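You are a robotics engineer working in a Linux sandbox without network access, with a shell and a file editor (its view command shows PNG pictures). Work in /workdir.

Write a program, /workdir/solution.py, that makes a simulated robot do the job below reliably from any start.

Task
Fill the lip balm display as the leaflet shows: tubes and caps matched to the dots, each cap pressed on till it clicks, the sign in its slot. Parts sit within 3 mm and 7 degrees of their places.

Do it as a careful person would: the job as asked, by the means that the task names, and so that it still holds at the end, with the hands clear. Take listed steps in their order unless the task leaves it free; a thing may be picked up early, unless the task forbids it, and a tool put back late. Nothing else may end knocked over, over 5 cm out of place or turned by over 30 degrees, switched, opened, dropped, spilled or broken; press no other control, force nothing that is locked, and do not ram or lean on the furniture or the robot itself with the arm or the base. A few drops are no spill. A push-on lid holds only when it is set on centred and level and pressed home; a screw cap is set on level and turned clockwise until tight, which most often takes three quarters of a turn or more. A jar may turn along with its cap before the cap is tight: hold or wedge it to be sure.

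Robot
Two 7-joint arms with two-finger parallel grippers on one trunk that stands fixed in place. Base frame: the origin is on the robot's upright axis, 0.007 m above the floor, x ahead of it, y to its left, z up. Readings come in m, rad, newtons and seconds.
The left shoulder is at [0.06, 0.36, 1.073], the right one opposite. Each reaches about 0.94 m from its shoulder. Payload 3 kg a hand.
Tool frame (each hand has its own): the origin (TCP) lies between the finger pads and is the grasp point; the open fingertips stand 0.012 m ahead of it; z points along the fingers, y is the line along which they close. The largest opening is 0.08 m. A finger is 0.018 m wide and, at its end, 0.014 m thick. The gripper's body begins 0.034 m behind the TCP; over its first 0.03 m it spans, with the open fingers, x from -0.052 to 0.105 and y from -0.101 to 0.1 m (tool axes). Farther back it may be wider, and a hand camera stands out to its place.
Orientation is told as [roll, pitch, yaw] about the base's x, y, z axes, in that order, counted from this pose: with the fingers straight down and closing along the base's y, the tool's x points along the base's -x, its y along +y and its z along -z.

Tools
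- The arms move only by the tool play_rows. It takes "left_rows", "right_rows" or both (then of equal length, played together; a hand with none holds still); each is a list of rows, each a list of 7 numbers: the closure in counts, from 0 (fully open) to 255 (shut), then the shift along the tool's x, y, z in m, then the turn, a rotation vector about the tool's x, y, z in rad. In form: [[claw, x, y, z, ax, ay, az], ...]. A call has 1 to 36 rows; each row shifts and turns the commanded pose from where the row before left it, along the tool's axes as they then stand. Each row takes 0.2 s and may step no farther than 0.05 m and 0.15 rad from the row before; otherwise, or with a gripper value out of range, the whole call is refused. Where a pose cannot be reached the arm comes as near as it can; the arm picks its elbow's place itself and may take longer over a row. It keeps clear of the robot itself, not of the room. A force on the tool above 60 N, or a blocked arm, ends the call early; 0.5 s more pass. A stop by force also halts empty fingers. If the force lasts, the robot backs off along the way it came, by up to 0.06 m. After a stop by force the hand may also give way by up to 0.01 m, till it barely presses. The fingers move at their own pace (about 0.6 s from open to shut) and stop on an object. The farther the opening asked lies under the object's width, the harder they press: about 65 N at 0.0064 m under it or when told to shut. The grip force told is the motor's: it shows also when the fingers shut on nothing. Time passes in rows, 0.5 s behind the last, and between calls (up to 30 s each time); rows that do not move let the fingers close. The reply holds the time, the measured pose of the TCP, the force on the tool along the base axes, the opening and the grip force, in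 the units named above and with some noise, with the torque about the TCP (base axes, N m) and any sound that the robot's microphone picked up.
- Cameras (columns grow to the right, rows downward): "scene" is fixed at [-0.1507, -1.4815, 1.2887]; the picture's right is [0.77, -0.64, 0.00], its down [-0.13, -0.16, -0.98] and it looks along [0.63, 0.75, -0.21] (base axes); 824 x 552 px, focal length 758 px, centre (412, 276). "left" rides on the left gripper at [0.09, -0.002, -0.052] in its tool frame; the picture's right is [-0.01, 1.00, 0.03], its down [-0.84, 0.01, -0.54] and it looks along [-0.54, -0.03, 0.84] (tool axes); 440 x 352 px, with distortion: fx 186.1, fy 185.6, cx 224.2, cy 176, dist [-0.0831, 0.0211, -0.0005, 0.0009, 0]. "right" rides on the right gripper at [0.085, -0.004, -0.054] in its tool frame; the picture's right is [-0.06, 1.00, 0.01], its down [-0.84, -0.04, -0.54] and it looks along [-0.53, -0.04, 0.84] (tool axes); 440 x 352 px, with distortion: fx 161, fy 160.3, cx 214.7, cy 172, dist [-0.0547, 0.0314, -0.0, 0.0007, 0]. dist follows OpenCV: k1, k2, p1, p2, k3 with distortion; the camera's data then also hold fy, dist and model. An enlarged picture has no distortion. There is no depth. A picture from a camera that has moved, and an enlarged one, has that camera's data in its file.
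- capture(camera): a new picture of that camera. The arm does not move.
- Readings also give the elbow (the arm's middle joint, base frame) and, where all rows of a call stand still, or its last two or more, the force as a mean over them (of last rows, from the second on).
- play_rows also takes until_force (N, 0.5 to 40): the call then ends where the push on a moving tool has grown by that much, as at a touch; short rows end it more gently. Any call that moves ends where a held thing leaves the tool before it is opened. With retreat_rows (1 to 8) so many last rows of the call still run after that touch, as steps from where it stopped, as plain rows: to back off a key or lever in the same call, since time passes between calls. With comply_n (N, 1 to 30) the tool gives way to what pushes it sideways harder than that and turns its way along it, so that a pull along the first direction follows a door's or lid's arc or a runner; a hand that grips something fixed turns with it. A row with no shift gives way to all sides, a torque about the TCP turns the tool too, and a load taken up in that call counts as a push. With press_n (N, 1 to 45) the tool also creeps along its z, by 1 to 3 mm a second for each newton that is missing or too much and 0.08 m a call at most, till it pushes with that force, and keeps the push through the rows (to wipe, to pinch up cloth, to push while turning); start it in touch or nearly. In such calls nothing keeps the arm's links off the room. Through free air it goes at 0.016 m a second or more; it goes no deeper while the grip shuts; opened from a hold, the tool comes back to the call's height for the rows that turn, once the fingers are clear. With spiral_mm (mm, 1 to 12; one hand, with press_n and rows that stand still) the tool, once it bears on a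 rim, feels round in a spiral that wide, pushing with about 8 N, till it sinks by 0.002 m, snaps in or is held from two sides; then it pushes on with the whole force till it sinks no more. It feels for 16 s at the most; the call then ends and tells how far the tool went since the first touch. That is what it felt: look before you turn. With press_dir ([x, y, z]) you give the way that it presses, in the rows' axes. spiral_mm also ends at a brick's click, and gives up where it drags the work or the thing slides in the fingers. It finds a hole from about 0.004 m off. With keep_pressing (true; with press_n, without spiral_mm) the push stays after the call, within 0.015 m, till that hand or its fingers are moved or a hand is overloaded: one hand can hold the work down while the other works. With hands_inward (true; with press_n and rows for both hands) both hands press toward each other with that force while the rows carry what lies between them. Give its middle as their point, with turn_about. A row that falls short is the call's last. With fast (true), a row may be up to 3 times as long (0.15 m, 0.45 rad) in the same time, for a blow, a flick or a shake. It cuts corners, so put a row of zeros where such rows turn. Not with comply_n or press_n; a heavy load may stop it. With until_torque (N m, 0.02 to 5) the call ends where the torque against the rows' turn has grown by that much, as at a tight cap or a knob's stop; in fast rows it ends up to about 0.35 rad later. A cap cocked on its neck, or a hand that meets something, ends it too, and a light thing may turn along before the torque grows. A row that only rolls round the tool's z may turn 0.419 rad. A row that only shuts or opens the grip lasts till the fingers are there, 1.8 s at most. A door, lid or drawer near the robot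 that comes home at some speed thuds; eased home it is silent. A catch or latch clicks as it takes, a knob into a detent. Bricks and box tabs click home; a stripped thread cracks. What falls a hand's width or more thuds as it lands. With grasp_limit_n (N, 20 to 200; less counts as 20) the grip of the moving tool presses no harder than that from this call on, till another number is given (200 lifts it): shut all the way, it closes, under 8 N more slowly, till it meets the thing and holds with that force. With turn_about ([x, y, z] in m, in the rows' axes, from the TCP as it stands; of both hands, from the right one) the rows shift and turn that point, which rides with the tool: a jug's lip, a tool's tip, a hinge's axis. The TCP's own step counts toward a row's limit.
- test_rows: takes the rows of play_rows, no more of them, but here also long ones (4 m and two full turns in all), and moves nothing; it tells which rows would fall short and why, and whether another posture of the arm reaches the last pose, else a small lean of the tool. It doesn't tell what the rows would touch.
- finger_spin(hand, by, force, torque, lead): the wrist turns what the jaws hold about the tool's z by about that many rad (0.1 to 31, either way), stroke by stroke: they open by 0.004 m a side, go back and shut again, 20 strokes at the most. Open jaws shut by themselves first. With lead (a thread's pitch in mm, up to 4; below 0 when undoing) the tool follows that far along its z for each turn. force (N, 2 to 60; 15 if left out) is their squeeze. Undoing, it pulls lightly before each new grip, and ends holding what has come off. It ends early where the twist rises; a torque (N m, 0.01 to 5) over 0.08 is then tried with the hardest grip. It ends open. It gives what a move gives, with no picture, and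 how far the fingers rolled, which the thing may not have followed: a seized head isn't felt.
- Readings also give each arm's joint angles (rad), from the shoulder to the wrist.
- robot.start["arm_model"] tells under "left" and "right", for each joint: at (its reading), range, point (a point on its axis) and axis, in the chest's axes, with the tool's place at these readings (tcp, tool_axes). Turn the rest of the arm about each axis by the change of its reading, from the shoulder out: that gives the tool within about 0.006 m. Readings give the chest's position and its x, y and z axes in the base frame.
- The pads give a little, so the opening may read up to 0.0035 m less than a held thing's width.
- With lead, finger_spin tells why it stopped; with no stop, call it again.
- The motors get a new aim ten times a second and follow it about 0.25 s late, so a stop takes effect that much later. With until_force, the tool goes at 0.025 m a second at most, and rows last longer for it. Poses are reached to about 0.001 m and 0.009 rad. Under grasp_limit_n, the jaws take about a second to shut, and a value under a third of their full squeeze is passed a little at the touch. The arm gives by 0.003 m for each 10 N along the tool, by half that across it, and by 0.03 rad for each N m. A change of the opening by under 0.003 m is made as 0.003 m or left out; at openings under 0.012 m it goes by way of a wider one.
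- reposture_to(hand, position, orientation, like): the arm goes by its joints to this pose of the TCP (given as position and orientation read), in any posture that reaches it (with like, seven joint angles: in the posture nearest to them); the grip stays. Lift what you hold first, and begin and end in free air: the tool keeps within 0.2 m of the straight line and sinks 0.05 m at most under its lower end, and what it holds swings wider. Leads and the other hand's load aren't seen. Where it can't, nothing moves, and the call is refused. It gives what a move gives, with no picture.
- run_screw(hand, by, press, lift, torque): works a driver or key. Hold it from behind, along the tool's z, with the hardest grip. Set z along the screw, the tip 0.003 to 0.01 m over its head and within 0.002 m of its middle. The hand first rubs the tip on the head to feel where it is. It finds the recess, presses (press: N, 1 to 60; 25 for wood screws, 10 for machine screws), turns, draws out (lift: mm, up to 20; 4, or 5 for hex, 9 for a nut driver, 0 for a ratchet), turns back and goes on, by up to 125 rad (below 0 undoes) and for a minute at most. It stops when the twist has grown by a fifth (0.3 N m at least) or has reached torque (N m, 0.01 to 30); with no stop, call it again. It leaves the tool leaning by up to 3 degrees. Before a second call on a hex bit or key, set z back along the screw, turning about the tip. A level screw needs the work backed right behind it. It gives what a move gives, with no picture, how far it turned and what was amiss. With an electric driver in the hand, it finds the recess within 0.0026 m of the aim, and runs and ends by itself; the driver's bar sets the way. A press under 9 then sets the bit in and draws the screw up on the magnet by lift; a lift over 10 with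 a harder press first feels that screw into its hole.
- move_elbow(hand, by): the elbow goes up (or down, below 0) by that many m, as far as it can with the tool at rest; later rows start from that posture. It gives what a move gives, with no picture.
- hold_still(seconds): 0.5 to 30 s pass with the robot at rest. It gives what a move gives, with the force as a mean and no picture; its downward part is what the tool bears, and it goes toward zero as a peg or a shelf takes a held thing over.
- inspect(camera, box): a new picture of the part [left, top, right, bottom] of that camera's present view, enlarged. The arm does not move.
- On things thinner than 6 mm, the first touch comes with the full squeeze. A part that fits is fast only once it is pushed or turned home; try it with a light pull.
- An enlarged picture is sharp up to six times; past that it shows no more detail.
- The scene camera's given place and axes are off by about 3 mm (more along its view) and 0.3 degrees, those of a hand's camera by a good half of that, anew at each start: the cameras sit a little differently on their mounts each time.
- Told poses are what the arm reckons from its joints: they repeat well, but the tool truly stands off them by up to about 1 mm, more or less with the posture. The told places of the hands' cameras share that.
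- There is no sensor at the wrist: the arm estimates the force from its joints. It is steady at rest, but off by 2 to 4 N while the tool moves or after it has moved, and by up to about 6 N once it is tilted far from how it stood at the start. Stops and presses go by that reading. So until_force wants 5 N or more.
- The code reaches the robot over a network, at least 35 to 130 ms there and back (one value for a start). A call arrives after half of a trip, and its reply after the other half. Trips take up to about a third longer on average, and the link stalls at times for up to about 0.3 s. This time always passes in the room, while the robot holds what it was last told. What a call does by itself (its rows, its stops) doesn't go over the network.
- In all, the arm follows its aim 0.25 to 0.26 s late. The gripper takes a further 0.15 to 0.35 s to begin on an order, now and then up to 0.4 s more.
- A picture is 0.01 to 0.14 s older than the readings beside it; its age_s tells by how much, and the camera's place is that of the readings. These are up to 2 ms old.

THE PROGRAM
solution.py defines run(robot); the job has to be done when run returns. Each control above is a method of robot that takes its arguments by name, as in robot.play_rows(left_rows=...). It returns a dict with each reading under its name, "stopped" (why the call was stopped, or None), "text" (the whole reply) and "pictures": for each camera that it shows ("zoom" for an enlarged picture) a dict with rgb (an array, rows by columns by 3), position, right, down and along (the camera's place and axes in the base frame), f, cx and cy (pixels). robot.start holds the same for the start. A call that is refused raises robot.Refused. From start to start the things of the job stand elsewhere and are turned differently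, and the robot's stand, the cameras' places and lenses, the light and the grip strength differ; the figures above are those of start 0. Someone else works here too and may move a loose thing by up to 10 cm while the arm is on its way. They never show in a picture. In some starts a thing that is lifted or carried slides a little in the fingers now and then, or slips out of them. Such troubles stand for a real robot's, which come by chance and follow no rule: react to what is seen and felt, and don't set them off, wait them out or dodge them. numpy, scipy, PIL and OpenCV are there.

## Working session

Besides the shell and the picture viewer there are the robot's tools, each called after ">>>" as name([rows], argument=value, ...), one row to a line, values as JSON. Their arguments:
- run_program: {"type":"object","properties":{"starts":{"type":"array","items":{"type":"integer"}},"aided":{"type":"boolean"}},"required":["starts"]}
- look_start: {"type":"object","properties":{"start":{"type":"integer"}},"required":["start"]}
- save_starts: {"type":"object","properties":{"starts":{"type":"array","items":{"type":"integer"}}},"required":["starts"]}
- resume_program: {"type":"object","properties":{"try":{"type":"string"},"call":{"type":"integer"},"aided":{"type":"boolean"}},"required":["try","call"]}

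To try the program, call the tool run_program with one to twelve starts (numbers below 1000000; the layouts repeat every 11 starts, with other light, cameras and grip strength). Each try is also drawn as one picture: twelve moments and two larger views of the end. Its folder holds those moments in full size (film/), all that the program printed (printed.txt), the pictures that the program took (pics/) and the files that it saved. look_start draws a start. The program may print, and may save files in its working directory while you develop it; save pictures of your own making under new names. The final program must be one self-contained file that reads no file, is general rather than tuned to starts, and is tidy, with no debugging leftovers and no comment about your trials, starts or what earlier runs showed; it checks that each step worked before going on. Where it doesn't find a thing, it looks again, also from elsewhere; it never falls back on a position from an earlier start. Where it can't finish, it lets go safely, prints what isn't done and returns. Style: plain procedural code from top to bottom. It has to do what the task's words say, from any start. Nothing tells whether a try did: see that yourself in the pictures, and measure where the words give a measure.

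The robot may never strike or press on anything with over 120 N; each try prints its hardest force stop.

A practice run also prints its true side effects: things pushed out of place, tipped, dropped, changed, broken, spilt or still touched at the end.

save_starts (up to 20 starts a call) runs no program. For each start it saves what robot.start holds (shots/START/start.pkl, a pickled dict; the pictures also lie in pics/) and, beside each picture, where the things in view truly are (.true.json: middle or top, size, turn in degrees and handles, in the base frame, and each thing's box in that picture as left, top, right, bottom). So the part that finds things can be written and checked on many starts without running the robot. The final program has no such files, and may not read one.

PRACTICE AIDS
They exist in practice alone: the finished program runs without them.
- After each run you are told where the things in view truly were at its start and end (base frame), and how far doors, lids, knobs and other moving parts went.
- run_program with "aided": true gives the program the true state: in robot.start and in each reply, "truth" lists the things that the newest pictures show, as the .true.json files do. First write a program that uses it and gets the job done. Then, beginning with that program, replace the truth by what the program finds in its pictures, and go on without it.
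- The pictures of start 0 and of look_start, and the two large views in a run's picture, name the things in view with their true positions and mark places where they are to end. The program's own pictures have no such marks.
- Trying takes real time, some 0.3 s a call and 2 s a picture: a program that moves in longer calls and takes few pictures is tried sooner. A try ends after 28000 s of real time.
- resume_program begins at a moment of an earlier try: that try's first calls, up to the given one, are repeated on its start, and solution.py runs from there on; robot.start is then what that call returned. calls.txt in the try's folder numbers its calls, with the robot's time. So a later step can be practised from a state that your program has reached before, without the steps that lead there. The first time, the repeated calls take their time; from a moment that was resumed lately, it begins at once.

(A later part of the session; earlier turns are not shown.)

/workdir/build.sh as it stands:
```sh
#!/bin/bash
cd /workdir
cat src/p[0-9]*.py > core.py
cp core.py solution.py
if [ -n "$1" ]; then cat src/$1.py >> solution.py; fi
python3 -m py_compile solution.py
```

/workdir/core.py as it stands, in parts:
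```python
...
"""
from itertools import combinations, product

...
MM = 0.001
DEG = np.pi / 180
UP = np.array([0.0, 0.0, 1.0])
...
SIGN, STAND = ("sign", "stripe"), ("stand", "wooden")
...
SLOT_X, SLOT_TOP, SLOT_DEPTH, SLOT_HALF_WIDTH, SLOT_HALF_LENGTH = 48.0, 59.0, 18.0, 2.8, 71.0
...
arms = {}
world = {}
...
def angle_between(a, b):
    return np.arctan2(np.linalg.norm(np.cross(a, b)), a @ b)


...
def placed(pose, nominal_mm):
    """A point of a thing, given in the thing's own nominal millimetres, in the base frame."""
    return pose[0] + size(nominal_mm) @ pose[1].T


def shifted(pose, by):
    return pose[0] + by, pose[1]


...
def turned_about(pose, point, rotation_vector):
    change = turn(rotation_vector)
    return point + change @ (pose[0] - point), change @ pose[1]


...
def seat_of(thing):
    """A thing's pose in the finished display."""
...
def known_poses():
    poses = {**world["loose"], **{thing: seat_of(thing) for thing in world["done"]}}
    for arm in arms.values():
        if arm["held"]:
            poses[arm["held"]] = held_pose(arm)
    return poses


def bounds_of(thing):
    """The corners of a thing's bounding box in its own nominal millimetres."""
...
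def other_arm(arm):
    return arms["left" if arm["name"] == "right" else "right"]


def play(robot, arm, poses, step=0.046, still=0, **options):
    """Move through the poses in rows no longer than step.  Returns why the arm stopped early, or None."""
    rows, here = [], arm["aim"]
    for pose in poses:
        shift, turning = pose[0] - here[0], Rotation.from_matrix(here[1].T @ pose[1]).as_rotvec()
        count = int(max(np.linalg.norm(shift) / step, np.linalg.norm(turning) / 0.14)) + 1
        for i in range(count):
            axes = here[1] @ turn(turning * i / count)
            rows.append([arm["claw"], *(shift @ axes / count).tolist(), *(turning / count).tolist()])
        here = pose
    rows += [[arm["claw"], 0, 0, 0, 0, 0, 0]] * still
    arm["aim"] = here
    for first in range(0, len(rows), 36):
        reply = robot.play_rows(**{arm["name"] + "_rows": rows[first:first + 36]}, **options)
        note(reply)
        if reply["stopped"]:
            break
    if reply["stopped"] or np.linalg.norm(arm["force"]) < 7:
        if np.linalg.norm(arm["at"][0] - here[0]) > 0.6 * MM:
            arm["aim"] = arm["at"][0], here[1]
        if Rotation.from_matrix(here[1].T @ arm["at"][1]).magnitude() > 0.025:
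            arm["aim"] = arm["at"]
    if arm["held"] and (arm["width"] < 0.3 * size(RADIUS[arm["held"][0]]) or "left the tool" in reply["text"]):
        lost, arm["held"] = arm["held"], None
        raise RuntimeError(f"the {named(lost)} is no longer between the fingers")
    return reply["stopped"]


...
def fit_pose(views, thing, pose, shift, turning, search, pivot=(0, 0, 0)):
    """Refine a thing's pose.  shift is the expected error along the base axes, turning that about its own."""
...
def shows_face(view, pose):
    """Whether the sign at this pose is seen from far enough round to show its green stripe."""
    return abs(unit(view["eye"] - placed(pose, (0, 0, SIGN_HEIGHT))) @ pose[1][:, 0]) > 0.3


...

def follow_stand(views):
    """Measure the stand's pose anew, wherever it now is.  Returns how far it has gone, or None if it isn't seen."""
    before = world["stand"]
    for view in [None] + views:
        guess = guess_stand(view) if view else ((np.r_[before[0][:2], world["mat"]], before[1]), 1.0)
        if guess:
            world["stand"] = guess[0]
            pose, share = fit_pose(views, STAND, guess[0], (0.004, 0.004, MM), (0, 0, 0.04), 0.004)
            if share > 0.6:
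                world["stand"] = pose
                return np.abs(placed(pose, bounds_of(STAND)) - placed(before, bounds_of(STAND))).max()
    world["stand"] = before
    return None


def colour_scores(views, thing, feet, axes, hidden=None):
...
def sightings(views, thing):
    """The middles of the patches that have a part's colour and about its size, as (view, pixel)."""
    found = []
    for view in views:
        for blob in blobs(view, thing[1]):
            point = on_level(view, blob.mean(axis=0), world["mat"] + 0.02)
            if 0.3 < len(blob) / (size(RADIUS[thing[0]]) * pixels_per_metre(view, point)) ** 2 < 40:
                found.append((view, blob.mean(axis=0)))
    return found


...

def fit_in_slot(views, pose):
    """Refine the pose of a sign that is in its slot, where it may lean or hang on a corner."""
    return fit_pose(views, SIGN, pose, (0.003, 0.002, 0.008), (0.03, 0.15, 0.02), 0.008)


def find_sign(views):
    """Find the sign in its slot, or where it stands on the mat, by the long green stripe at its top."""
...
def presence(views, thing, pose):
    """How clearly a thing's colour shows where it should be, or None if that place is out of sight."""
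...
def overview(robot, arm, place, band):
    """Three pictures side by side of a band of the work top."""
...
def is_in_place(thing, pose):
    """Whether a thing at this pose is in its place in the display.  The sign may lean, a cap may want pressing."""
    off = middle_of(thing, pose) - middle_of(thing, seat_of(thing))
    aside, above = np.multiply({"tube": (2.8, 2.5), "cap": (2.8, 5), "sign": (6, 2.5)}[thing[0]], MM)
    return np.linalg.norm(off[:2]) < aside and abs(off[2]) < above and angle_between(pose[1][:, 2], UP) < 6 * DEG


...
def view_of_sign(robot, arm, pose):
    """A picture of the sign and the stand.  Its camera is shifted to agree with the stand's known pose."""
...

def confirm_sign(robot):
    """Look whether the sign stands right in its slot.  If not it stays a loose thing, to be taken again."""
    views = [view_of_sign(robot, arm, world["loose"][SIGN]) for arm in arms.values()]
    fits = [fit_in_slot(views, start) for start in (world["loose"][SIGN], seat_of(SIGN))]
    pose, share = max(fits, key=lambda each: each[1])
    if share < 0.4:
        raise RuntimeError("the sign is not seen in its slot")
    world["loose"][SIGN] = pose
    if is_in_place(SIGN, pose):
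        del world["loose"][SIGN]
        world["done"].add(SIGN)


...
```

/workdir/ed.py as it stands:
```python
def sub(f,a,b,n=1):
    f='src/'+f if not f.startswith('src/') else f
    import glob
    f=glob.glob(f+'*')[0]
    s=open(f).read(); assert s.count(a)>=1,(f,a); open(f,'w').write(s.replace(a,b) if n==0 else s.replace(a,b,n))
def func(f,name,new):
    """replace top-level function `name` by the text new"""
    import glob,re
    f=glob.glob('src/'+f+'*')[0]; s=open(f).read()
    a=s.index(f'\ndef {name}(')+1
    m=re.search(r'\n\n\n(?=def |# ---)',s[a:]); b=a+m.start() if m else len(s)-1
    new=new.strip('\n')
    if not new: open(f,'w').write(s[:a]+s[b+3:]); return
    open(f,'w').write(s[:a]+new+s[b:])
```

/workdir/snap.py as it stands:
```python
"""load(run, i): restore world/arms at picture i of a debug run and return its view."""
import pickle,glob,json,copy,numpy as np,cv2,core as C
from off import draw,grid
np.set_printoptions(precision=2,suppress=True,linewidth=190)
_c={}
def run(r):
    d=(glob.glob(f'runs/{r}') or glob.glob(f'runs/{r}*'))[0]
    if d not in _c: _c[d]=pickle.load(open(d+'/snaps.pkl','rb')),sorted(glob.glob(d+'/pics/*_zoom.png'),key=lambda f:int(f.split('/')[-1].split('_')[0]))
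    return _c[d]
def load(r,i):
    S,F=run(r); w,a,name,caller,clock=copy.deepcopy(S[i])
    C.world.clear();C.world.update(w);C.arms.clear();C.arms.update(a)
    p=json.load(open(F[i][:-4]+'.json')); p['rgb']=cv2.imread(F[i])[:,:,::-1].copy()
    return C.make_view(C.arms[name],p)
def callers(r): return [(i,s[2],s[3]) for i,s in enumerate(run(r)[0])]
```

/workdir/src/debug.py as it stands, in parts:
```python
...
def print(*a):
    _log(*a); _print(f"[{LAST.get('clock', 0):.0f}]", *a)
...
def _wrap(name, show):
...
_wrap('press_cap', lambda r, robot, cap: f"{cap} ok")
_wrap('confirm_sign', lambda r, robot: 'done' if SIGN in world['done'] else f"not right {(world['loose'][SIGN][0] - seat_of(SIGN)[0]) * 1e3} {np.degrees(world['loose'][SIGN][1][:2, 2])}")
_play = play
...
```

View /workdir/v/a.png

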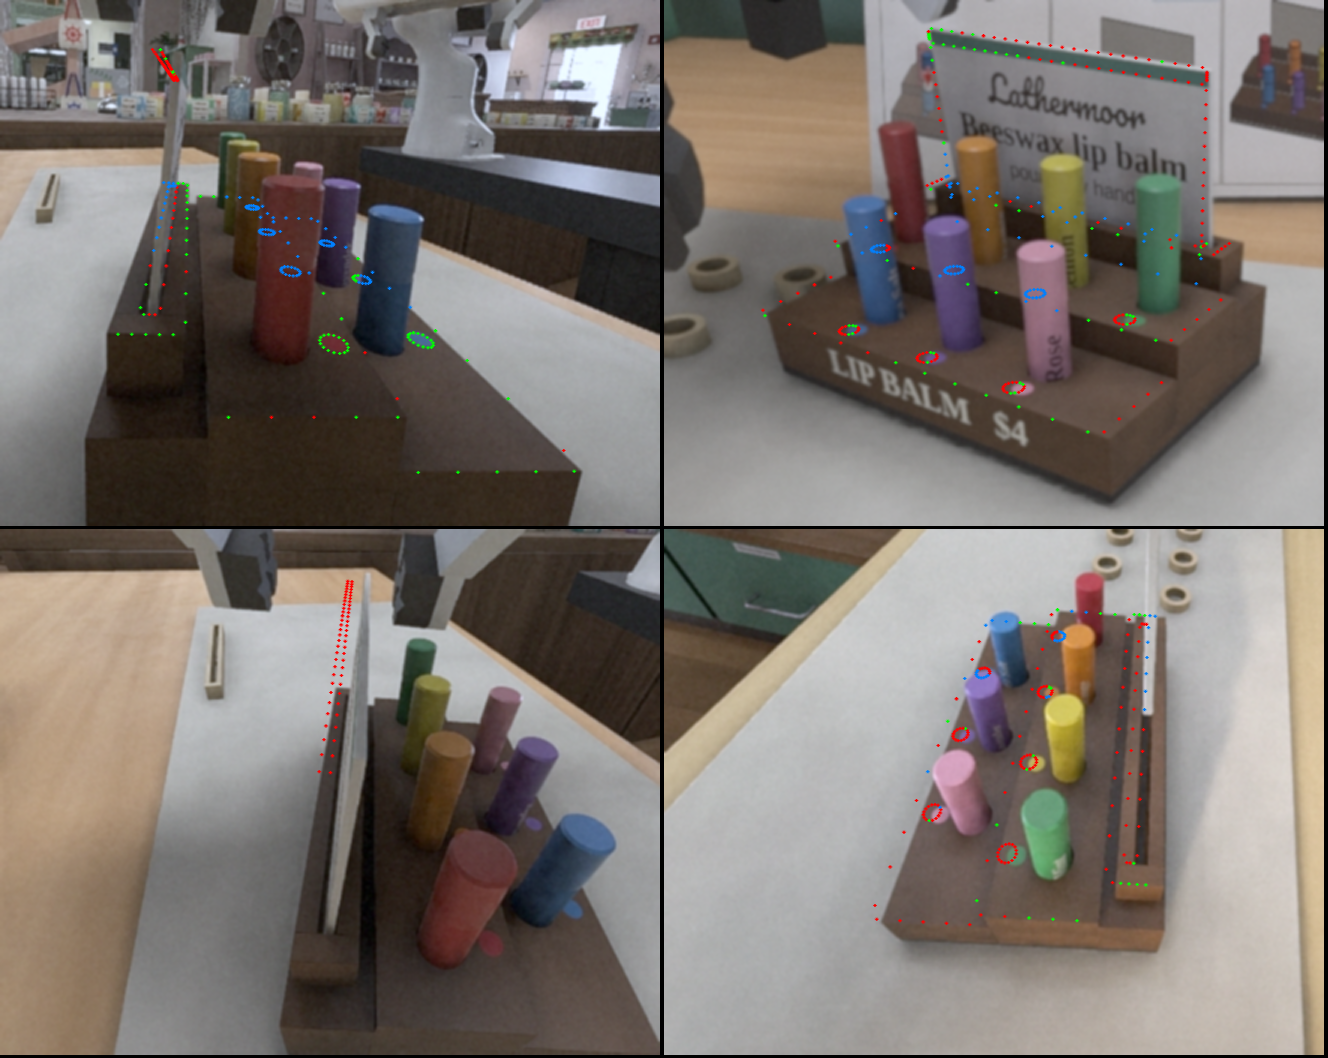

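```bash
cd /workdir && python3 - <<'EOF'
from ed import *
func('p5','fit_in_slot','''
def fit_in_slot(views):
    """Fit the sign in its slot, where it may lean either way or sit too high."""
    seat, pivot = seat_of(SIGN), (0, 0, SLOT_DEPTH / 2)
    views, fits = [view for view in views if shows_face(view, seat)], [(None, 0.0)]
    for lean, lift in product((0, -4, 4), (0, 0.009)):
        start = shifted(turned_about(seat, placed(seat, pivot), lean * DEG * seat[1][:, 1]), lift * UP)
        if presence(views, SIGN, start) != 0:
            fits.append(fit_pose(views, SIGN, start, (0, 0.002, 0.008), (0.05, 0.05, 0.005), 0.008, pivot))
    return max(fits, key=lambda each: each[1])
''')
sub('p5','''    found = []
    if (presence(views, SIGN, seat_of(SIGN)) or 0) > 0.2:
        found.append(fit_in_slot(views, seat_of(SIGN)))
''','''    found = [fit_in_slot(views)]
''')
func('p8','confirm_sign','''
def confirm_sign(robot, watcher):
    """Look whether the sign stands right in its slot.  If not it stays a loose thing, to be taken again."""
    pose, share = fit_in_slot([view_of_sign(robot, watcher, world["loose"].pop(SIGN))])
    if share < 0.45:
        raise RuntimeError("the sign is not seen in its slot")
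    if is_in_place(SIGN, pose):
        world["done"].add(SIGN)
    else:
        world["loose"][SIGN] = pose
''')
sub('p8','''    pose, share = fit_in_slot([view_of_sign(robot, watcher, world["loose"].pop(SIGN))])
    if share < 0.45:
        raise RuntimeError("the sign is not seen in its slot")
    if is_in_place(SIGN, pose):
        world["done"].add(SIGN)
    else:
        world["loose"][SIGN] = pose
''','''    pose, share = fit_in_slot([view_of_sign(robot, watcher, world["loose"][SIGN])])
    if share < 0.45:
        raise RuntimeError("the sign is not seen in its slot")
    world["loose"][SIGN] = pose
    if is_in_place(SIGN, pose):
        del world["loose"][SIGN]
        world["done"].add(SIGN)
''')
sub('p9','confirm_sign(robot)','confirm_sign(robot, other_arm(holder))')
func('p5','follow_stand','''
def follow_stand(views):
    """Measure the stand's pose anew, wherever it now is.  Returns how far it has gone, or None if it isn't seen."""
    before = world["stand"]
    last = np.r_[before[0][:2], world["mat"]], before[1]
    nearby = [shifted(last, (x * MM, y * MM, 0)) for y, x in product((0, -7, 7), (0, 7, -7, 14, 21))]
    for guess in chain(nearby[:1], (guess[0] for guess in map(guess_stand, views) if guess), nearby[1:]):
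        world["stand"] = guess
        pose, share = fit_pose(views, STAND, guess, (0.004, 0.004, MM), (0, 0, 0.04), 0.004)
        if share > 0.6:
            world["stand"] = pose
            return np.abs(placed(pose, bounds_of(STAND)) - placed(before, bounds_of(STAND))).max()
    world["stand"] = before
    return None
''')
sub('p1','from itertools import combinations, product','from itertools import chain, combinations, product')
sub('p5','''        for arm in arms.values():
            views += overview(robot, arm, *lookout)''','''        for arm in innermost_first():
            views += overview(robot, arm, *lookout)''')
sub('p3','''def play(robot, arm, poses''','''def innermost_first():
    """The arms in the order in which they can leave without being in each other's way."""
    return sorted(arms.values(), key=lambda arm: arm["side"] * arm["at"][0][1])


def play(robot, arm, poses''')
EOF
./build.sh; python3 - <<'EOF'
import snap,cv2,numpy as np,core as C,glob,time
from snap import *
v=load('027_start24',124); print(C.follow_stand([v]))
for d in sorted(glob.glob('runs/02[2567]_start*')):
    r=d[5:]; cs=[c for c in callers(r) if c[2].startswith('view_of_sign')]
    if not cs: continue
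    # the watcher's last view
    w=cs[0][1]; i=[c for c in cs if c[1]==w][-1][0]
    v=load(r,i)
    seen,share=C.fit_pose([v], C.STAND, C.world["stand"], 0.003, (0, 0, 0.01), 0.004)
    v["eye"] = v["eye"] + C.seat_of(C.SIGN)[0] - C.placed(seen, (C.SLOT_X, 0, C.SLOT_TOP - C.SLOT_DEPTH))
    t=time.time(); p,s=C.fit_in_slot([v])
    print(r,i,round(s,2),p and ((p[0]-C.seat_of(C.SIGN)[0])*1e3,np.degrees(p[1][:2,2]),C.is_in_place(C.SIGN,p)),round(time.time()-t,1))
EOF
```

```text
0.004563039457128881
022_start22 101 1.0 (array([-0.06,  0.33, -0.45]), array([ 0.38, -0.17]), np.True_) 0.1
022_start23 101 1.0 (array([ 0.46, -0.89, -0.7 ]), array([-3.13,  0.6 ]), np.True_) 0.1
022_start24 129 0.99 (array([ 0.58, -0.81, -0.21]), array([-3.69, -0.23]), np.True_) 0.1
022_start25 109 0.99 (array([ 0.48,  0.19, -0.47]), array([-3.33,  0.76]), np.True_) 0.1
022_start26 117 1.0 (array([ 0.6 ,  0.77, -0.1 ]), array([-4.16, -0.16]), np.True_) 0.1
022_start29 115 0.97 (array([ 0.41, -0.31, -0.8 ]), array([-2.67, -0.75]), np.True_) 0.1
022_start30 105 0.93 (array([-0.22, -0.72, -0.77]), array([1.48, 0.75]), np.True_) 0.1
022_start31 127 1.0 (array([ 0.55,  0.18, -0.37]), array([-3.64,  1.16]), np.True_) 0.1
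025_start21 22 0.99 (array([0.74, 0.57, 0.27]), array([-4.75,  0.22]), np.True_) 0.1
025_start25 25 0.96 (array([ 0.47,  0.37, -0.47]), array([-3.23,  0.76]), np.True_) 0.1
025_start28 26 0.83 (array([ 0.57,  0.18, -0.31]), array([-3.8 ,  0.89]), np.True_) 0.1
025_start29 25 0.99 (array([ 0.56,  0.08, -0.35]), array([-3.67, -1.04]), np.True_) 0.1
025_start30 24 0.99 (array([-0.04, -0.95, -0.3 ]), array([0.31, 0.31]), np.True_) 0.1
026_start25 25 0.96 (array([ 0.44,  1.05, -0.48]), array([-3.07,  0.73]), np.True_) 0.1
026_start29 25 1.0 (array([ 0.56, -0.24, -0.34]), array([-3.67, -1.  ]), np.True_) 0.1
027_start24 143 1.0 (array([ 0.58,  0.88, -0.21]), array([-3.73, -0.26]), np.True_) 0.1
027_start27 103 1.0 (array([-0.09, -1.08, -0.31]), array([ 0.6 , -0.01]), np.True_) 0.1
027_start31 99 1.0 (array([-0.1 ,  0.17, -0.48]), array([ 0.69, -0.12]), np.True_) 0.1
027_start32 99 0.98 (array([0.81, 0.77, 0.49]), array([-5.19, -0.07]), np.True_) 0.1
027_start33 100 1.0 (array([-0.58,  0.87, -0.  ]), array([ 3.79, -1.48]), np.True_) 0.1
027_start34 99 0.99 (array([ 0.44, -1.06, -0.76]), array([-2.95,  0.43]), np.True_) 0.1
027_start36 136 1.0 (array([ 0.42,  1.45, -0.51]), array([-2.9 ,  0.67]), np.True_) 0.1
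```

View /workdir/runs/027_start35/film.png

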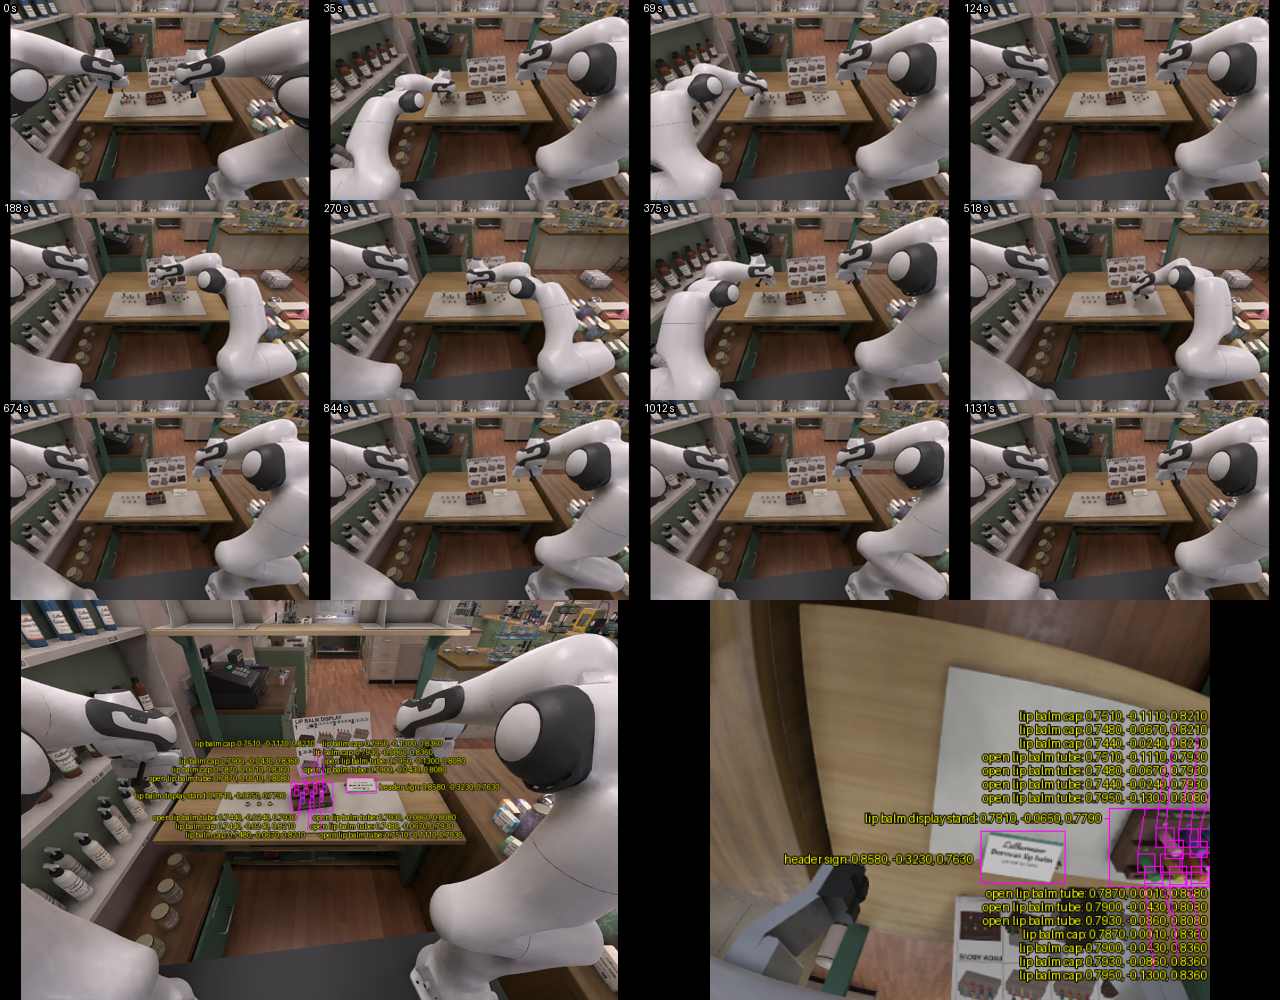

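```bash
cd /workdir && python3 - <<'EOF'
from ed import *
sub('p5','angle_between(pose[1][:, 2], UP) < 6 * DEG','angle_between(pose[1][:, 2], UP) < 7 * DEG')
sub('debug',"_wrap('confirm_sign', lambda r, robot:","_wrap('confirm_sign', lambda r, robot, w:")
EOF
./build.sh debug; python3 - <<'EOF'
import snap,cv2,numpy as np,core as C,glob,time
from snap import *
for r,a,b in (('027_start36',139,151),('027_start36',2,14),('027_start35',107,119),('027_start33',2,14),('027_start32',2,14)):
    vs=[load(r,i) for i in range(a,b)]
    if C.world['stand'] is None: load(r,b)
    t=time.time();p,s=C.fit_in_slot(vs);print(r,s,p and C.is_in_place(C.SIGN,p),time.time()-t, C.find_sign(vs)[1])
EOF
```

```text
027_start36 0.8459214501510574 True 0.12966609001159668 0.8459214501510574
027_start36 0.0 None 0.03978729248046875 0.8841870824053452
027_start35 0.0 None 0.05950570106506348 0.0
027_start33 0.0 None 0.041417598724365234 0.9361111111111111
027_start32 0.0 None 0.054679155349731445 0.9025641025641026
```

>>> run_program(starts=[37,38,39,40,41,42,43,44,45,46], aided=true)

```text
start 37: the program ran to its end; ended at 640 s after 429 calls; force stops 0; side effects: none; picture: runs/028_start37/film.png
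truly, at the start (base frame, m): lip balm display stand middle [0.789, -0.06, 0.768], turned -88.0 degrees; open lip balm tube middle [0.775, 0.137, 0.77], turned 13.0 degrees; open lip balm tube middle [0.836, 0.194, 0.77], turned -87.0 degrees; open lip balm tube middle [0.835, 0.127, 0.77], turned 104.0 degrees; open lip balm tube middle [0.791, 0.223, 0.77], turned 121.0 degrees; open lip balm tube middle [0.826, 0.099, 0.77], turned -141.0 degrees; open lip balm tube middle [0.846, 0.242, 0.77], turned 126.0 degrees; open lip balm tube middle [0.747, 0.11, 0.77], turned 33.0 degrees; header sign middle [0.851, -0.303, 0.781], turned 84.0 degrees; lip balm cap middle [0.784, -0.277, 0.75], turned 54.0 degrees; lip balm cap middle [0.774, -0.344, 0.75], turned -77.0 degrees; lip balm cap middle [0.73, -0.301, 0.75], turned -96.0 degrees; lip balm cap middle [0.737, -0.223, 0.75], turned -64.0 degrees; lip balm cap middle [0.724, -0.357, 0.75], turned 82.0 degrees; lip balm cap middle [0.783, -0.385, 0.75], turned 115.0 degrees; lip balm cap middle [0.807, -0.226, 0.75], turned 74.0 degrees
truly, at the end (base frame, m): lip balm display stand middle [0.789, -0.06, 0.768], turned -88.0 degrees; open lip balm tube middle [0.796, 0.002, 0.795], turned -17.0 degrees; open lip balm tube middle [0.798, -0.038, 0.795], turned -147.0 degrees; open lip balm tube middle [0.799, -0.08, 0.795], turned 142.0 degrees; open lip balm tube middle [0.801, -0.119, 0.795], turned 141.0 degrees; open lip balm tube middle [0.756, -0.02, 0.781], turned -92.0 degrees; open lip balm tube middle [0.758, -0.06, 0.781], turned 115.0 degrees; open lip balm tube middle [0.759, -0.102, 0.781], turned 41.0 degrees; header sign middle [0.831, -0.057, 0.819], turned 92.0 degrees; lip balm cap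 middle [0.796, 0.002, 0.821], turned 84.0 degrees; lip balm cap middle [0.798, -0.038, 0.821], turned 4.0 degrees; lip balm cap middle [0.799, -0.08, 0.821], turned -95.0 degrees; lip balm cap middle [0.801, -0.119, 0.821], turned -64.0 degrees; lip balm cap middle [0.756, -0.02, 0.807], turned 32.0 degrees; lip balm cap middle [0.758, -0.06, 0.807], turned 115.0 degrees; lip balm cap middle [0.759, -0.102, 0.807], turned 107.0 degrees
[129] Trouble: the yellow tube is no longer between the fingers
[640] The display is filled.

start 38: the program ran to its end; ended at 640 s after 437 calls; force stops 0; side effects: none; picture: runs/028_start38/film.png
truly, at the start (base frame, m): lip balm display stand middle [0.806, 0.038, 0.778], turned -108.0 degrees; open lip balm tube middle [0.803, 0.223, 0.781], turned 99.0 degrees; open lip balm tube middle [0.753, 0.185, 0.781], turned -32.0 degrees; open lip balm tube middle [0.806, 0.336, 0.781], turned 117.0 degrees; open lip balm tube middle [0.824, 0.18, 0.781], turned 97.0 degrees; open lip balm tube middle [0.744, 0.255, 0.781], turned 178.0 degrees; open lip balm tube middle [0.826, 0.277, 0.781], turned -143.0 degrees; open lip balm tube middle [0.766, 0.303, 0.781], turned -157.0 degrees; header sign middle [0.865, -0.219, 0.792], turned 90.0 degrees; lip balm cap middle [0.793, -0.163, 0.76], turned -117.0 degrees; lip balm cap middle [0.821, -0.142, 0.76], turned 30.0 degrees; lip balm cap middle [0.801, -0.25, 0.76], turned -165.0 degrees; lip balm cap middle [0.746, -0.151, 0.76], turned -77.0 degrees; lip balm cap middle [0.727, -0.203, 0.76], turned -132.0 degrees; lip balm cap middle [0.82, -0.297, 0.76], turned 11.0 degrees; lip balm cap middle [0.756, -0.264, 0.76], turned -61.0 degrees
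truly, at the end (base frame, m): lip balm display stand middle [0.806, 0.038, 0.778], turned -108.0 degrees; open lip balm tube middle [0.835, 0.094, 0.806], turned 99.0 degrees; open lip balm tube middle [0.822, 0.054, 0.806], turned -42.0 degrees; open lip balm tube middle [0.809, 0.016, 0.806], turned 107.0 degrees; open lip balm tube middle [0.797, -0.023, 0.806], turned 97.0 degrees; open lip balm tube middle [0.789, 0.087, 0.792], turned -142.0 degrees; open lip balm tube middle [0.777, 0.049, 0.792], turned -83.0 degrees; open lip balm tube middle [0.764, 0.009, 0.792], turned -97.0 degrees; header sign middle [0.849, 0.024, 0.83], turned 72.0 degrees; lip balm cap middle [0.835, 0.094, 0.832], turned 22.0 degrees; lip balm cap middle [0.822, 0.054, 0.832], turned 120.0 degrees; lip balm cap middle [0.809, 0.016, 0.832], turned -144.0 degrees; lip balm cap middle [0.797, -0.023, 0.832], turned -106.0 degrees; lip balm cap middle [0.789, 0.087, 0.818], turned -172.0 degrees; lip balm cap middle [0.777, 0.049, 0.818], turned -38.0 degrees; lip balm cap middle [0.764, 0.009, 0.818], turned -91.0 degrees
[640] The display is filled.

start 39: the program ran to its end; ended at 852 s after 513 calls; force stops 0; side effects: none; picture: runs/028_start39/film.png
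truly, at the start (base frame, m): lip balm display stand middle [0.785, 0.104, 0.767], turned -103.0 degrees; open lip balm tube middle [0.808, 0.308, 0.77], turned -42.0 degrees; open lip balm tube middle [0.805, 0.412, 0.77], turned 148.0 degrees; open lip balm tube middle [0.729, 0.369, 0.77], turned 146.0 degrees; open lip balm tube middle [0.801, 0.278, 0.77], turned -171.0 degrees; open lip balm tube middle [0.73, 0.318, 0.77], turned -125.0 degrees; open lip balm tube middle [0.735, 0.421, 0.77], turned -43.0 degrees; open lip balm tube middle [0.775, 0.385, 0.77], turned 174.0 degrees; header sign middle [0.887, -0.112, 0.781], turned 93.0 degrees; lip balm cap middle [0.825, -0.069, 0.748], turned -64.0 degrees; lip balm cap middle [0.753, -0.18, 0.748], turned -54.0 degrees; lip balm cap middle [0.779, -0.103, 0.748], turned 154.0 degrees; lip balm cap middle [0.803, -0.04, 0.748], turned 104.0 degrees; lip balm cap middle [0.751, -0.061, 0.748], turned 144.0 degrees; lip balm cap middle [0.812, -0.178, 0.748], turned -101.0 degrees; lip balm cap middle [0.806, -0.125, 0.748], turned -167.0 degrees
truly, at the end (base frame, m): lip balm display stand middle [0.785, 0.104, 0.767], turned -103.0 degrees; open lip balm tube middle [0.808, 0.164, 0.796], turned 18.0 degrees; open lip balm tube middle [0.799, 0.123, 0.796], turned 78.0 degrees; open lip balm tube middle [0.79, 0.081, 0.796], turned 95.0 degrees; open lip balm tube middle [0.78, 0.041, 0.796], turned 180.0 degrees; open lip balm tube middle [0.762, 0.154, 0.781], turned 95.0 degrees; open lip balm tube middle [0.753, 0.112, 0.781], turned 7.0 degrees; open lip balm tube middle [0.744, 0.071, 0.781], turned 46.0 degrees; header sign middle [0.83, 0.094, 0.821], turned 77.0 degrees; lip balm cap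 middle [0.808, 0.164, 0.823], turned 55.0 degrees; lip balm cap middle [0.799, 0.123, 0.823], turned 56.0 degrees; lip balm cap middle [0.79, 0.081, 0.823], turned -156.0 degrees; lip balm cap middle [0.78, 0.041, 0.823], turned 136.0 degrees; lip balm cap middle [0.762, 0.154, 0.808], turned 124.0 degrees; lip balm cap middle [0.753, 0.112, 0.808], turned -132.0 degrees; lip balm cap middle [0.744, 0.071, 0.808], turned 173.0 degrees
[470] Trouble: the pink tube is no longer between the fingers
[852] The display is filled.

start 40: the program ran to its end; ended at 596 s after 404 calls; force stops 0; side effects: none; picture: runs/028_start40/film.png
truly, at the start (base frame, m): lip balm display stand middle [0.779, -0.002, 0.771], turned -77.0 degrees; open lip balm tube middle [0.77, 0.301, 0.773], turned 19.0 degrees; open lip balm tube middle [0.831, 0.223, 0.773], turned 135.0 degrees; open lip balm tube middle [0.816, 0.264, 0.773], turned -124.0 degrees; open lip balm tube middle [0.769, 0.251, 0.773], turned -51.0 degrees; open lip balm tube middle [0.763, 0.222, 0.773], turned 151.0 degrees; open lip balm tube middle [0.83, 0.172, 0.773], turned 88.0 degrees; open lip balm tube middle [0.817, 0.306, 0.773], turned 150.0 degrees; header sign middle [0.881, -0.231, 0.785], turned 88.0 degrees; lip balm cap middle [0.725, -0.224, 0.752], turned -6.0 degrees; lip balm cap middle [0.723, -0.276, 0.752], turned -68.0 degrees; lip balm cap middle [0.75, -0.15, 0.752], turned -78.0 degrees; lip balm cap middle [0.796, -0.292, 0.752], turned 21.0 degrees; lip balm cap middle [0.814, -0.269, 0.752], turned 102.0 degrees; lip balm cap middle [0.806, -0.15, 0.752], turned -61.0 degrees; lip balm cap middle [0.8, -0.189, 0.752], turned -128.0 degrees
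truly, at the end (base frame, m): lip balm display stand middle [0.779, -0.002, 0.771], turned -77.0 degrees; open lip balm tube middle [0.774, 0.063, 0.8], turned 48.0 degrees; open lip balm tube middle [0.784, 0.022, 0.8], turned 145.0 degrees; open lip balm tube middle [0.794, -0.02, 0.8], turned -65.0 degrees; open lip balm tube middle [0.804, -0.062, 0.8], turned 8.0 degrees; open lip balm tube middle [0.737, 0.033, 0.785], turned 42.0 degrees; open lip balm tube middle [0.747, -0.009, 0.785], turned 77.0 degrees; open lip balm tube middle [0.757, -0.052, 0.785], turned 110.0 degrees; header sign middle [0.825, 0.008, 0.825], turned 103.0 degrees; lip balm cap middle [0.774, 0.063, 0.827], turned -8.0 degrees; lip balm cap middle [0.784, 0.022, 0.827], turned -58.0 degrees; lip balm cap middle [0.794, -0.02, 0.827], turned -87.0 degrees; lip balm cap middle [0.804, -0.062, 0.827], turned 31.0 degrees; lip balm cap middle [0.737, 0.033, 0.812], turned 73.0 degrees; lip balm cap middle [0.747, -0.009, 0.812], turned -127.0 degrees; lip balm cap middle [0.757, -0.052, 0.812], turned -108.0 degrees
[596] The display is filled.

start 41: the program ran to its end; ended at 802 s after 520 calls; force stops 0; side effects: none; picture: runs/028_start41/film.png
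truly, at the start (base frame, m): lip balm display stand middle [0.806, 0.076, 0.766], turned -69.0 degrees; open lip balm tube middle [0.74, 0.222, 0.769], turned -2.0 degrees; open lip balm tube middle [0.805, 0.33, 0.769], turned -77.0 degrees; open lip balm tube middle [0.769, 0.251, 0.769], turned 163.0 degrees; open lip balm tube middle [0.813, 0.268, 0.769], turned 147.0 degrees; open lip balm tube middle [0.8, 0.209, 0.769], turned 143.0 degrees; open lip balm tube middle [0.82, 0.298, 0.769], turned -81.0 degrees; open lip balm tube middle [0.778, 0.302, 0.769], turned -102.0 degrees; header sign middle [0.904, -0.166, 0.78], turned 93.0 degrees; lip balm cap middle [0.761, -0.209, 0.748], turned 176.0 degrees; lip balm cap middle [0.819, -0.113, 0.748], turned 91.0 degrees; lip balm cap middle [0.837, -0.269, 0.748], turned 179.0 degrees; lip balm cap middle [0.802, -0.195, 0.748], turned -119.0 degrees; lip balm cap middle [0.75, -0.17, 0.748], turned -117.0 degrees; lip balm cap middle [0.823, -0.169, 0.748], turned -154.0 degrees; lip balm cap middle [0.754, -0.133, 0.748], turned 101.0 degrees
truly, at the end (base frame, m): lip balm display stand middle [0.806, 0.076, 0.766], turned -69.0 degrees; open lip balm tube middle [0.793, 0.136, 0.794], turned 108.0 degrees; open lip balm tube middle [0.807, 0.098, 0.794], turned -7.0 degrees; open lip balm tube middle [0.822, 0.06, 0.794], turned 133.0 degrees; open lip balm tube middle [0.836, 0.022, 0.794], turned -153.0 degrees; open lip balm tube middle [0.762, 0.103, 0.78], turned 44.0 degrees; open lip balm tube middle [0.777, 0.065, 0.78], turned -50.0 degrees; open lip balm tube middle [0.791, 0.027, 0.78], turned -162.0 degrees; header sign middle [0.845, 0.092, 0.818], turned 111.0 degrees; lip balm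 cap middle [0.793, 0.136, 0.819], turned -114.0 degrees; lip balm cap middle [0.807, 0.098, 0.819], turned -171.0 degrees; lip balm cap middle [0.822, 0.06, 0.819], turned -130.0 degrees; lip balm cap middle [0.836, 0.022, 0.819], turned -121.0 degrees; lip balm cap middle [0.762, 0.103, 0.806], turned -157.0 degrees; lip balm cap middle [0.777, 0.065, 0.806], turned 13.0 degrees; lip balm cap middle [0.791, 0.027, 0.806], turned 101.0 degrees
[504] Trouble: the purple cap is no longer between the fingers
[544] Trouble: the purple cap is no longer between the fingers
[802] The display is filled.

start 42: the program ran to its end; ended at 606 s after 398 calls; force stops 0; side effects: none; picture: runs/028_start42/film.png
truly, at the start (base frame, m): lip balm display stand middle [0.779, -0.052, 0.782], turned -107.0 degrees; open lip balm tube middle [0.823, 0.117, 0.785], turned 73.0 degrees; open lip balm tube middle [0.763, 0.122, 0.785], turned 154.0 degrees; open lip balm tube middle [0.835, 0.266, 0.785], turned 154.0 degrees; open lip balm tube middle [0.813, 0.24, 0.785], turned -121.0 degrees; open lip balm tube middle [0.767, 0.267, 0.785], turned 63.0 degrees; open lip balm tube middle [0.767, 0.196, 0.785], turned -86.0 degrees; open lip balm tube middle [0.839, 0.15, 0.785], turned -178.0 degrees; header sign middle [0.838, -0.284, 0.796], turned 80.0 degrees; lip balm cap middle [0.707, -0.257, 0.763], turned -56.0 degrees; lip balm cap middle [0.796, -0.34, 0.763], turned -27.0 degrees; lip balm cap middle [0.727, -0.3, 0.763], turned -110.0 degrees; lip balm cap middle [0.777, -0.196, 0.763], turned -134.0 degrees; lip balm cap middle [0.798, -0.259, 0.763], turned 153.0 degrees; lip balm cap middle [0.766, -0.301, 0.763], turned 96.0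 degrees; lip balm cap middle [0.722, -0.204, 0.763], turned -75.0 degrees
truly, at the end (base frame, m): lip balm display stand middle [0.779, -0.052, 0.782], turned -107.0 degrees; open lip balm tube middle [0.807, 0.006, 0.811], turned 13.0 degrees; open lip balm tube middle [0.795, -0.034, 0.811], turned 154.0 degrees; open lip balm tube middle [0.783, -0.075, 0.811], turned 114.0 degrees; open lip balm tube middle [0.77, -0.115, 0.811], turned -140.0 degrees; open lip balm tube middle [0.76, -0.002, 0.796], turned 93.0 degrees; open lip balm tube middle [0.747, -0.042, 0.796], turned -16.0 degrees; open lip balm tube middle [0.736, -0.083, 0.796], turned -128.0 degrees; header sign middle [0.823, -0.066, 0.836], turned 74.0 degrees; lip balm cap middle [0.807, 0.006, 0.837], turned -74.0 degrees; lip balm cap middle [0.795, -0.034, 0.837], turned 23.0 degrees; lip balm cap middle [0.783, -0.075, 0.837], turned -80.0 degrees; lip balm cap middle [0.77, -0.115, 0.837], turned -14.0 degrees; lip balm cap middle [0.76, -0.002, 0.823], turned 144.0 degrees; lip balm cap middle [0.747, -0.042, 0.823], turned 82.0 degrees; lip balm cap middle [0.736, -0.083, 0.823], turned -116.0 degrees
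[606] The display is filled.

start 43: the program ran to its end; ended at 711 s after 478 calls; force stops 0; side effects: none; picture: runs/028_start43/film.png
truly, at the start (base frame, m): lip balm display stand middle [0.777, 0.019, 0.777], turned -93.0 degrees; open lip balm tube middle [0.769, 0.311, 0.779], turned -154.0 degrees; open lip balm tube middle [0.834, 0.335, 0.779], turned 172.0 degrees; open lip balm tube middle [0.822, 0.212, 0.779], turned 94.0 degrees; open lip balm tube middle [0.747, 0.257, 0.779], turned -43.0 degrees; open lip balm tube middle [0.744, 0.222, 0.779], turned -17.0 degrees; open lip balm tube middle [0.831, 0.26, 0.779], turned -1.0 degrees; open lip balm tube middle [0.806, 0.181, 0.779], turned -158.0 degrees; header sign middle [0.897, -0.224, 0.791], turned 91.0 degrees; lip balm cap middle [0.802, -0.211, 0.757], turned 132.0 degrees; lip balm cap middle [0.738, -0.256, 0.757], turned -71.0 degrees; lip balm cap middle [0.802, -0.267, 0.757], turned 45.0 degrees; lip balm cap middle [0.733, -0.165, 0.757], turned 13.0 degrees; lip balm cap middle [0.808, -0.296, 0.757], turned 85.0 degrees; lip balm cap middle [0.801, -0.166, 0.757], turned -36.0 degrees; lip balm cap middle [0.747, -0.214, 0.757], turned -36.0 degrees
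truly, at the end (base frame, m): lip balm display stand middle [0.777, 0.019, 0.777], turned -93.0 degrees; open lip balm tube middle [0.791, 0.083, 0.806], turned -66.0 degrees; open lip balm tube middle [0.789, 0.041, 0.806], turned 172.0 degrees; open lip balm tube middle [0.787, -0.002, 0.806], turned 134.0 degrees; open lip balm tube middle [0.784, -0.046, 0.806], turned -33.0 degrees; open lip balm tube middle [0.746, 0.065, 0.791], turned -137.0 degrees; open lip balm tube middle [0.743, 0.02, 0.791], turned 69.0 degrees; open lip balm tube middle [0.742, -0.022, 0.791], turned 162.0 degrees; header sign middle [0.822, 0.016, 0.832], turned 87.0 degrees; lip balm cap middle [0.791, 0.083, 0.834], turned 122.0 degrees; lip balm cap middle [0.789, 0.041, 0.834], turned -84.0 degrees; lip balm cap middle [0.787, -0.002, 0.834], turned 165.0 degrees; lip balm cap middle [0.784, -0.046, 0.834], turned 3.0 degrees; lip balm cap middle [0.746, 0.065, 0.819], turned 65.0 degrees; lip balm cap middle [0.743, 0.02, 0.819], turned -45.0 degrees; lip balm cap middle [0.742, -0.022, 0.819], turned -66.0 degrees
[44] Trouble: the red tube is no longer between the fingers
[264] Trouble: the orange cap is not under the hand
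[711] The display is filled.

start 44: the program ran to its end; ended at 548 s after 372 calls; force stops 0; side effects: none; picture: runs/028_start44/film.png
truly, at the start (base frame, m): lip balm display stand middle [0.767, -0.03, 0.771], turned -112.0 degrees; open lip balm tube middle [0.774, 0.243, 0.773], turned -137.0 degrees; open lip balm tube middle [0.762, 0.142, 0.773], turned -21.0 degrees; open lip balm tube middle [0.752, 0.208, 0.773], turned -92.0 degrees; open lip balm tube middle [0.822, 0.182, 0.773], turned -41.0 degrees; open lip balm tube middle [0.851, 0.2, 0.773], turned 37.0 degrees; open lip balm tube middle [0.821, 0.139, 0.773], turned 179.0 degrees; open lip balm tube middle [0.846, 0.29, 0.773], turned -151.0 degrees; header sign middle [0.831, -0.288, 0.785], turned 85.0 degrees; lip balm cap middle [0.778, -0.325, 0.752], turned -119.0 degrees; lip balm cap middle [0.763, -0.206, 0.752], turned -35.0 degrees; lip balm cap middle [0.713, -0.217, 0.752], turned 14.0 degrees; lip balm cap middle [0.74, -0.354, 0.752], turned -17.0 degrees; lip balm cap middle [0.777, -0.242, 0.752], turned 148.0 degrees; lip balm cap middle [0.698, -0.308, 0.752], turned -150.0 degrees; lip balm cap middle [0.693, -0.27, 0.752], turned -51.0 degrees
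truly, at the end (base frame, m): lip balm display stand middle [0.767, -0.03, 0.771], turned -112.0 degrees; open lip balm tube middle [0.8, 0.026, 0.8], turned -87.0 degrees; open lip balm tube middle [0.784, -0.013, 0.8], turned -31.0 degrees; open lip balm tube middle [0.768, -0.053, 0.8], turned -103.0 degrees; open lip balm tube middle [0.752, -0.092, 0.8], turned -161.0 degrees; open lip balm tube middle [0.753, 0.023, 0.785], turned 27.0 degrees; open lip balm tube middle [0.736, -0.017, 0.785], turned -121.0 degrees; open lip balm tube middle [0.72, -0.056, 0.785], turned -101.0 degrees; header sign middle [0.81, -0.047, 0.825], turned 68.0 degrees; lip balm cap middle [0.8, 0.026, 0.827], turned -131.0 degrees; lip balm cap middle [0.784, -0.013, 0.827], turned 65.0 degrees; lip balm cap middle [0.768, -0.053, 0.827], turned 24.0 degrees; lip balm cap middle [0.752, -0.092, 0.827], turned 2.0 degrees; lip balm cap middle [0.753, 0.023, 0.812], turned 155.0 degrees; lip balm cap middle [0.736, -0.017, 0.812], turned 161.0 degrees; lip balm cap middle [0.72, -0.056, 0.812], turned -91.0 degrees
[548] The display is filled.

start 45: the program ran to its end; ended at 780 s after 498 calls; force stops 0; side effects: none; picture: runs/028_start45/film.png
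truly, at the start (base frame, m): lip balm display stand middle [0.787, -0.038, 0.786], turned -98.0 degrees; open lip balm tube middle [0.794, 0.173, 0.789], turned 98.0 degrees; open lip balm tube middle [0.839, 0.159, 0.789], turned -33.0 degrees; open lip balm tube middle [0.757, 0.13, 0.789], turned 79.0 degrees; open lip balm tube middle [0.818, 0.133, 0.789], turned 124.0 degrees; open lip balm tube middle [0.829, 0.278, 0.789], turned -45.0 degrees; open lip balm tube middle [0.846, 0.188, 0.789], turned 54.0 degrees; open lip balm tube middle [0.782, 0.236, 0.789], turned -155.0 degrees; header sign middle [0.872, -0.28, 0.8], turned 86.0 degrees; lip balm cap middle [0.733, -0.292, 0.768], turned -12.0 degrees; lip balm cap middle [0.793, -0.263, 0.768], turned 147.0 degrees; lip balm cap middle [0.815, -0.284, 0.768], turned -39.0 degrees; lip balm cap middle [0.801, -0.33, 0.768], turned -44.0 degrees; lip balm cap middle [0.812, -0.215, 0.768], turned 47.0 degrees; lip balm cap middle [0.741, -0.205, 0.768], turned -52.0 degrees; lip balm cap middle [0.751, -0.337, 0.768], turned 105.0 degrees
truly, at the end (base frame, m): lip balm display stand middle [0.787, -0.038, 0.786], turned -98.0 degrees; open lip balm tube middle [0.806, 0.023, 0.814], turned 127.0 degrees; open lip balm tube middle [0.8, -0.018, 0.814], turned -143.0 degrees; open lip balm tube middle [0.794, -0.06, 0.814], turned 99.0 degrees; open lip balm tube middle [0.788, -0.101, 0.814], turned 94.0 degrees; open lip balm tube middle [0.762, 0.008, 0.8], turned -5.0 degrees; open lip balm tube middle [0.756, -0.033, 0.8], turned 134.0 degrees; open lip balm tube middle [0.75, -0.074, 0.8], turned 121.0 degrees; header sign middle [0.832, -0.045, 0.839], turned 82.0 degrees; lip balm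 cap middle [0.806, 0.023, 0.84], turned -32.0 degrees; lip balm cap middle [0.8, -0.018, 0.84], turned -154.0 degrees; lip balm cap middle [0.794, -0.06, 0.84], turned 52.0 degrees; lip balm cap middle [0.788, -0.101, 0.84], turned -23.0 degrees; lip balm cap middle [0.762, 0.008, 0.826], turned 77.0 degrees; lip balm cap middle [0.756, -0.033, 0.826], turned -83.0 degrees; lip balm cap middle [0.75, -0.074, 0.826], turned 85.0 degrees
[142] Trouble: the green tube is not under the hand
[345] Trouble: the yellow cap is not seen in its place
[384] Trouble: the fingertips missed the yellow cap
[780] The display is filled.

start 46: the program ran to its end; ended at 686 s after 474 calls; force stops 0; side effects: none; picture: runs/028_start46/film.png
truly, at the start (base frame, m): lip balm display stand middle [0.781, -0.065, 0.779], turned -86.0 degrees; open lip balm tube middle [0.83, 0.206, 0.781], turned 36.0 degrees; open lip balm tube middle [0.777, 0.201, 0.781], turned 22.0 degrees; open lip balm tube middle [0.752, 0.128, 0.781], turned -92.0 degrees; open lip balm tube middle [0.762, 0.245, 0.781], turned 90.0 degrees; open lip balm tube middle [0.836, 0.166, 0.781], turned -56.0 degrees; open lip balm tube middle [0.872, 0.232, 0.781], turned 47.0 degrees; open lip balm tube middle [0.841, 0.095, 0.781], turned 68.0 degrees; header sign middle [0.871, -0.317, 0.793], turned 85.0 degrees; lip balm cap middle [0.804, -0.244, 0.759], turned -143.0 degrees; lip balm cap middle [0.784, -0.379, 0.759], turned 60.0 degrees; lip balm cap middle [0.734, -0.29, 0.759], turned 77.0 degrees; lip balm cap middle [0.79, -0.289, 0.759], turned 2.0 degrees; lip balm cap middle [0.762, -0.337, 0.759], turned 62.0 degrees; lip balm cap middle [0.76, -0.252, 0.759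], turned 116.0 degrees; lip balm cap middle [0.814, -0.33, 0.759], turned -159.0 degrees
truly, at the end (base frame, m): lip balm display stand middle [0.781, -0.066, 0.779], turned -86.0 degrees; open lip balm tube middle [0.787, 0.001, 0.808], turned -44.0 degrees; open lip balm tube middle [0.79, -0.042, 0.808], turned 32.0 degrees; open lip balm tube middle [0.792, -0.087, 0.808], turned -92.0 degrees; open lip balm tube middle [0.796, -0.131, 0.808], turned 40.0 degrees; open lip balm tube middle [0.745, -0.025, 0.793], turned -26.0 degrees; open lip balm tube middle [0.748, -0.068, 0.793], turned 47.0 degrees; open lip balm tube middle [0.751, -0.111, 0.793], turned 148.0 degrees; header sign middle [0.826, -0.063, 0.834], turned 94.0 degrees; lip balm cap middle [0.787, 0.001, 0.836], turned -101.0 degrees; lip balm cap middle [0.79, -0.042, 0.836], turned 177.0 degrees; lip balm cap middle [0.792, -0.087, 0.836], turned 137.0 degrees; lip balm cap middle [0.796, -0.131, 0.836], turned 70.0 degrees; lip balm cap middle [0.745, -0.025, 0.821], turned 32.0 degrees; lip balm cap middle [0.748, -0.068, 0.821], turned 106.0 degrees; lip balm cap middle [0.751, -0.111, 0.821], turned -139.0 degrees
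[389] Trouble: the pink tube is not under the hand
[422] Trouble: the pink cap is no longer where it was
[455] Trouble: the pink cap is no longer where it was
[686] The display is filled.
```

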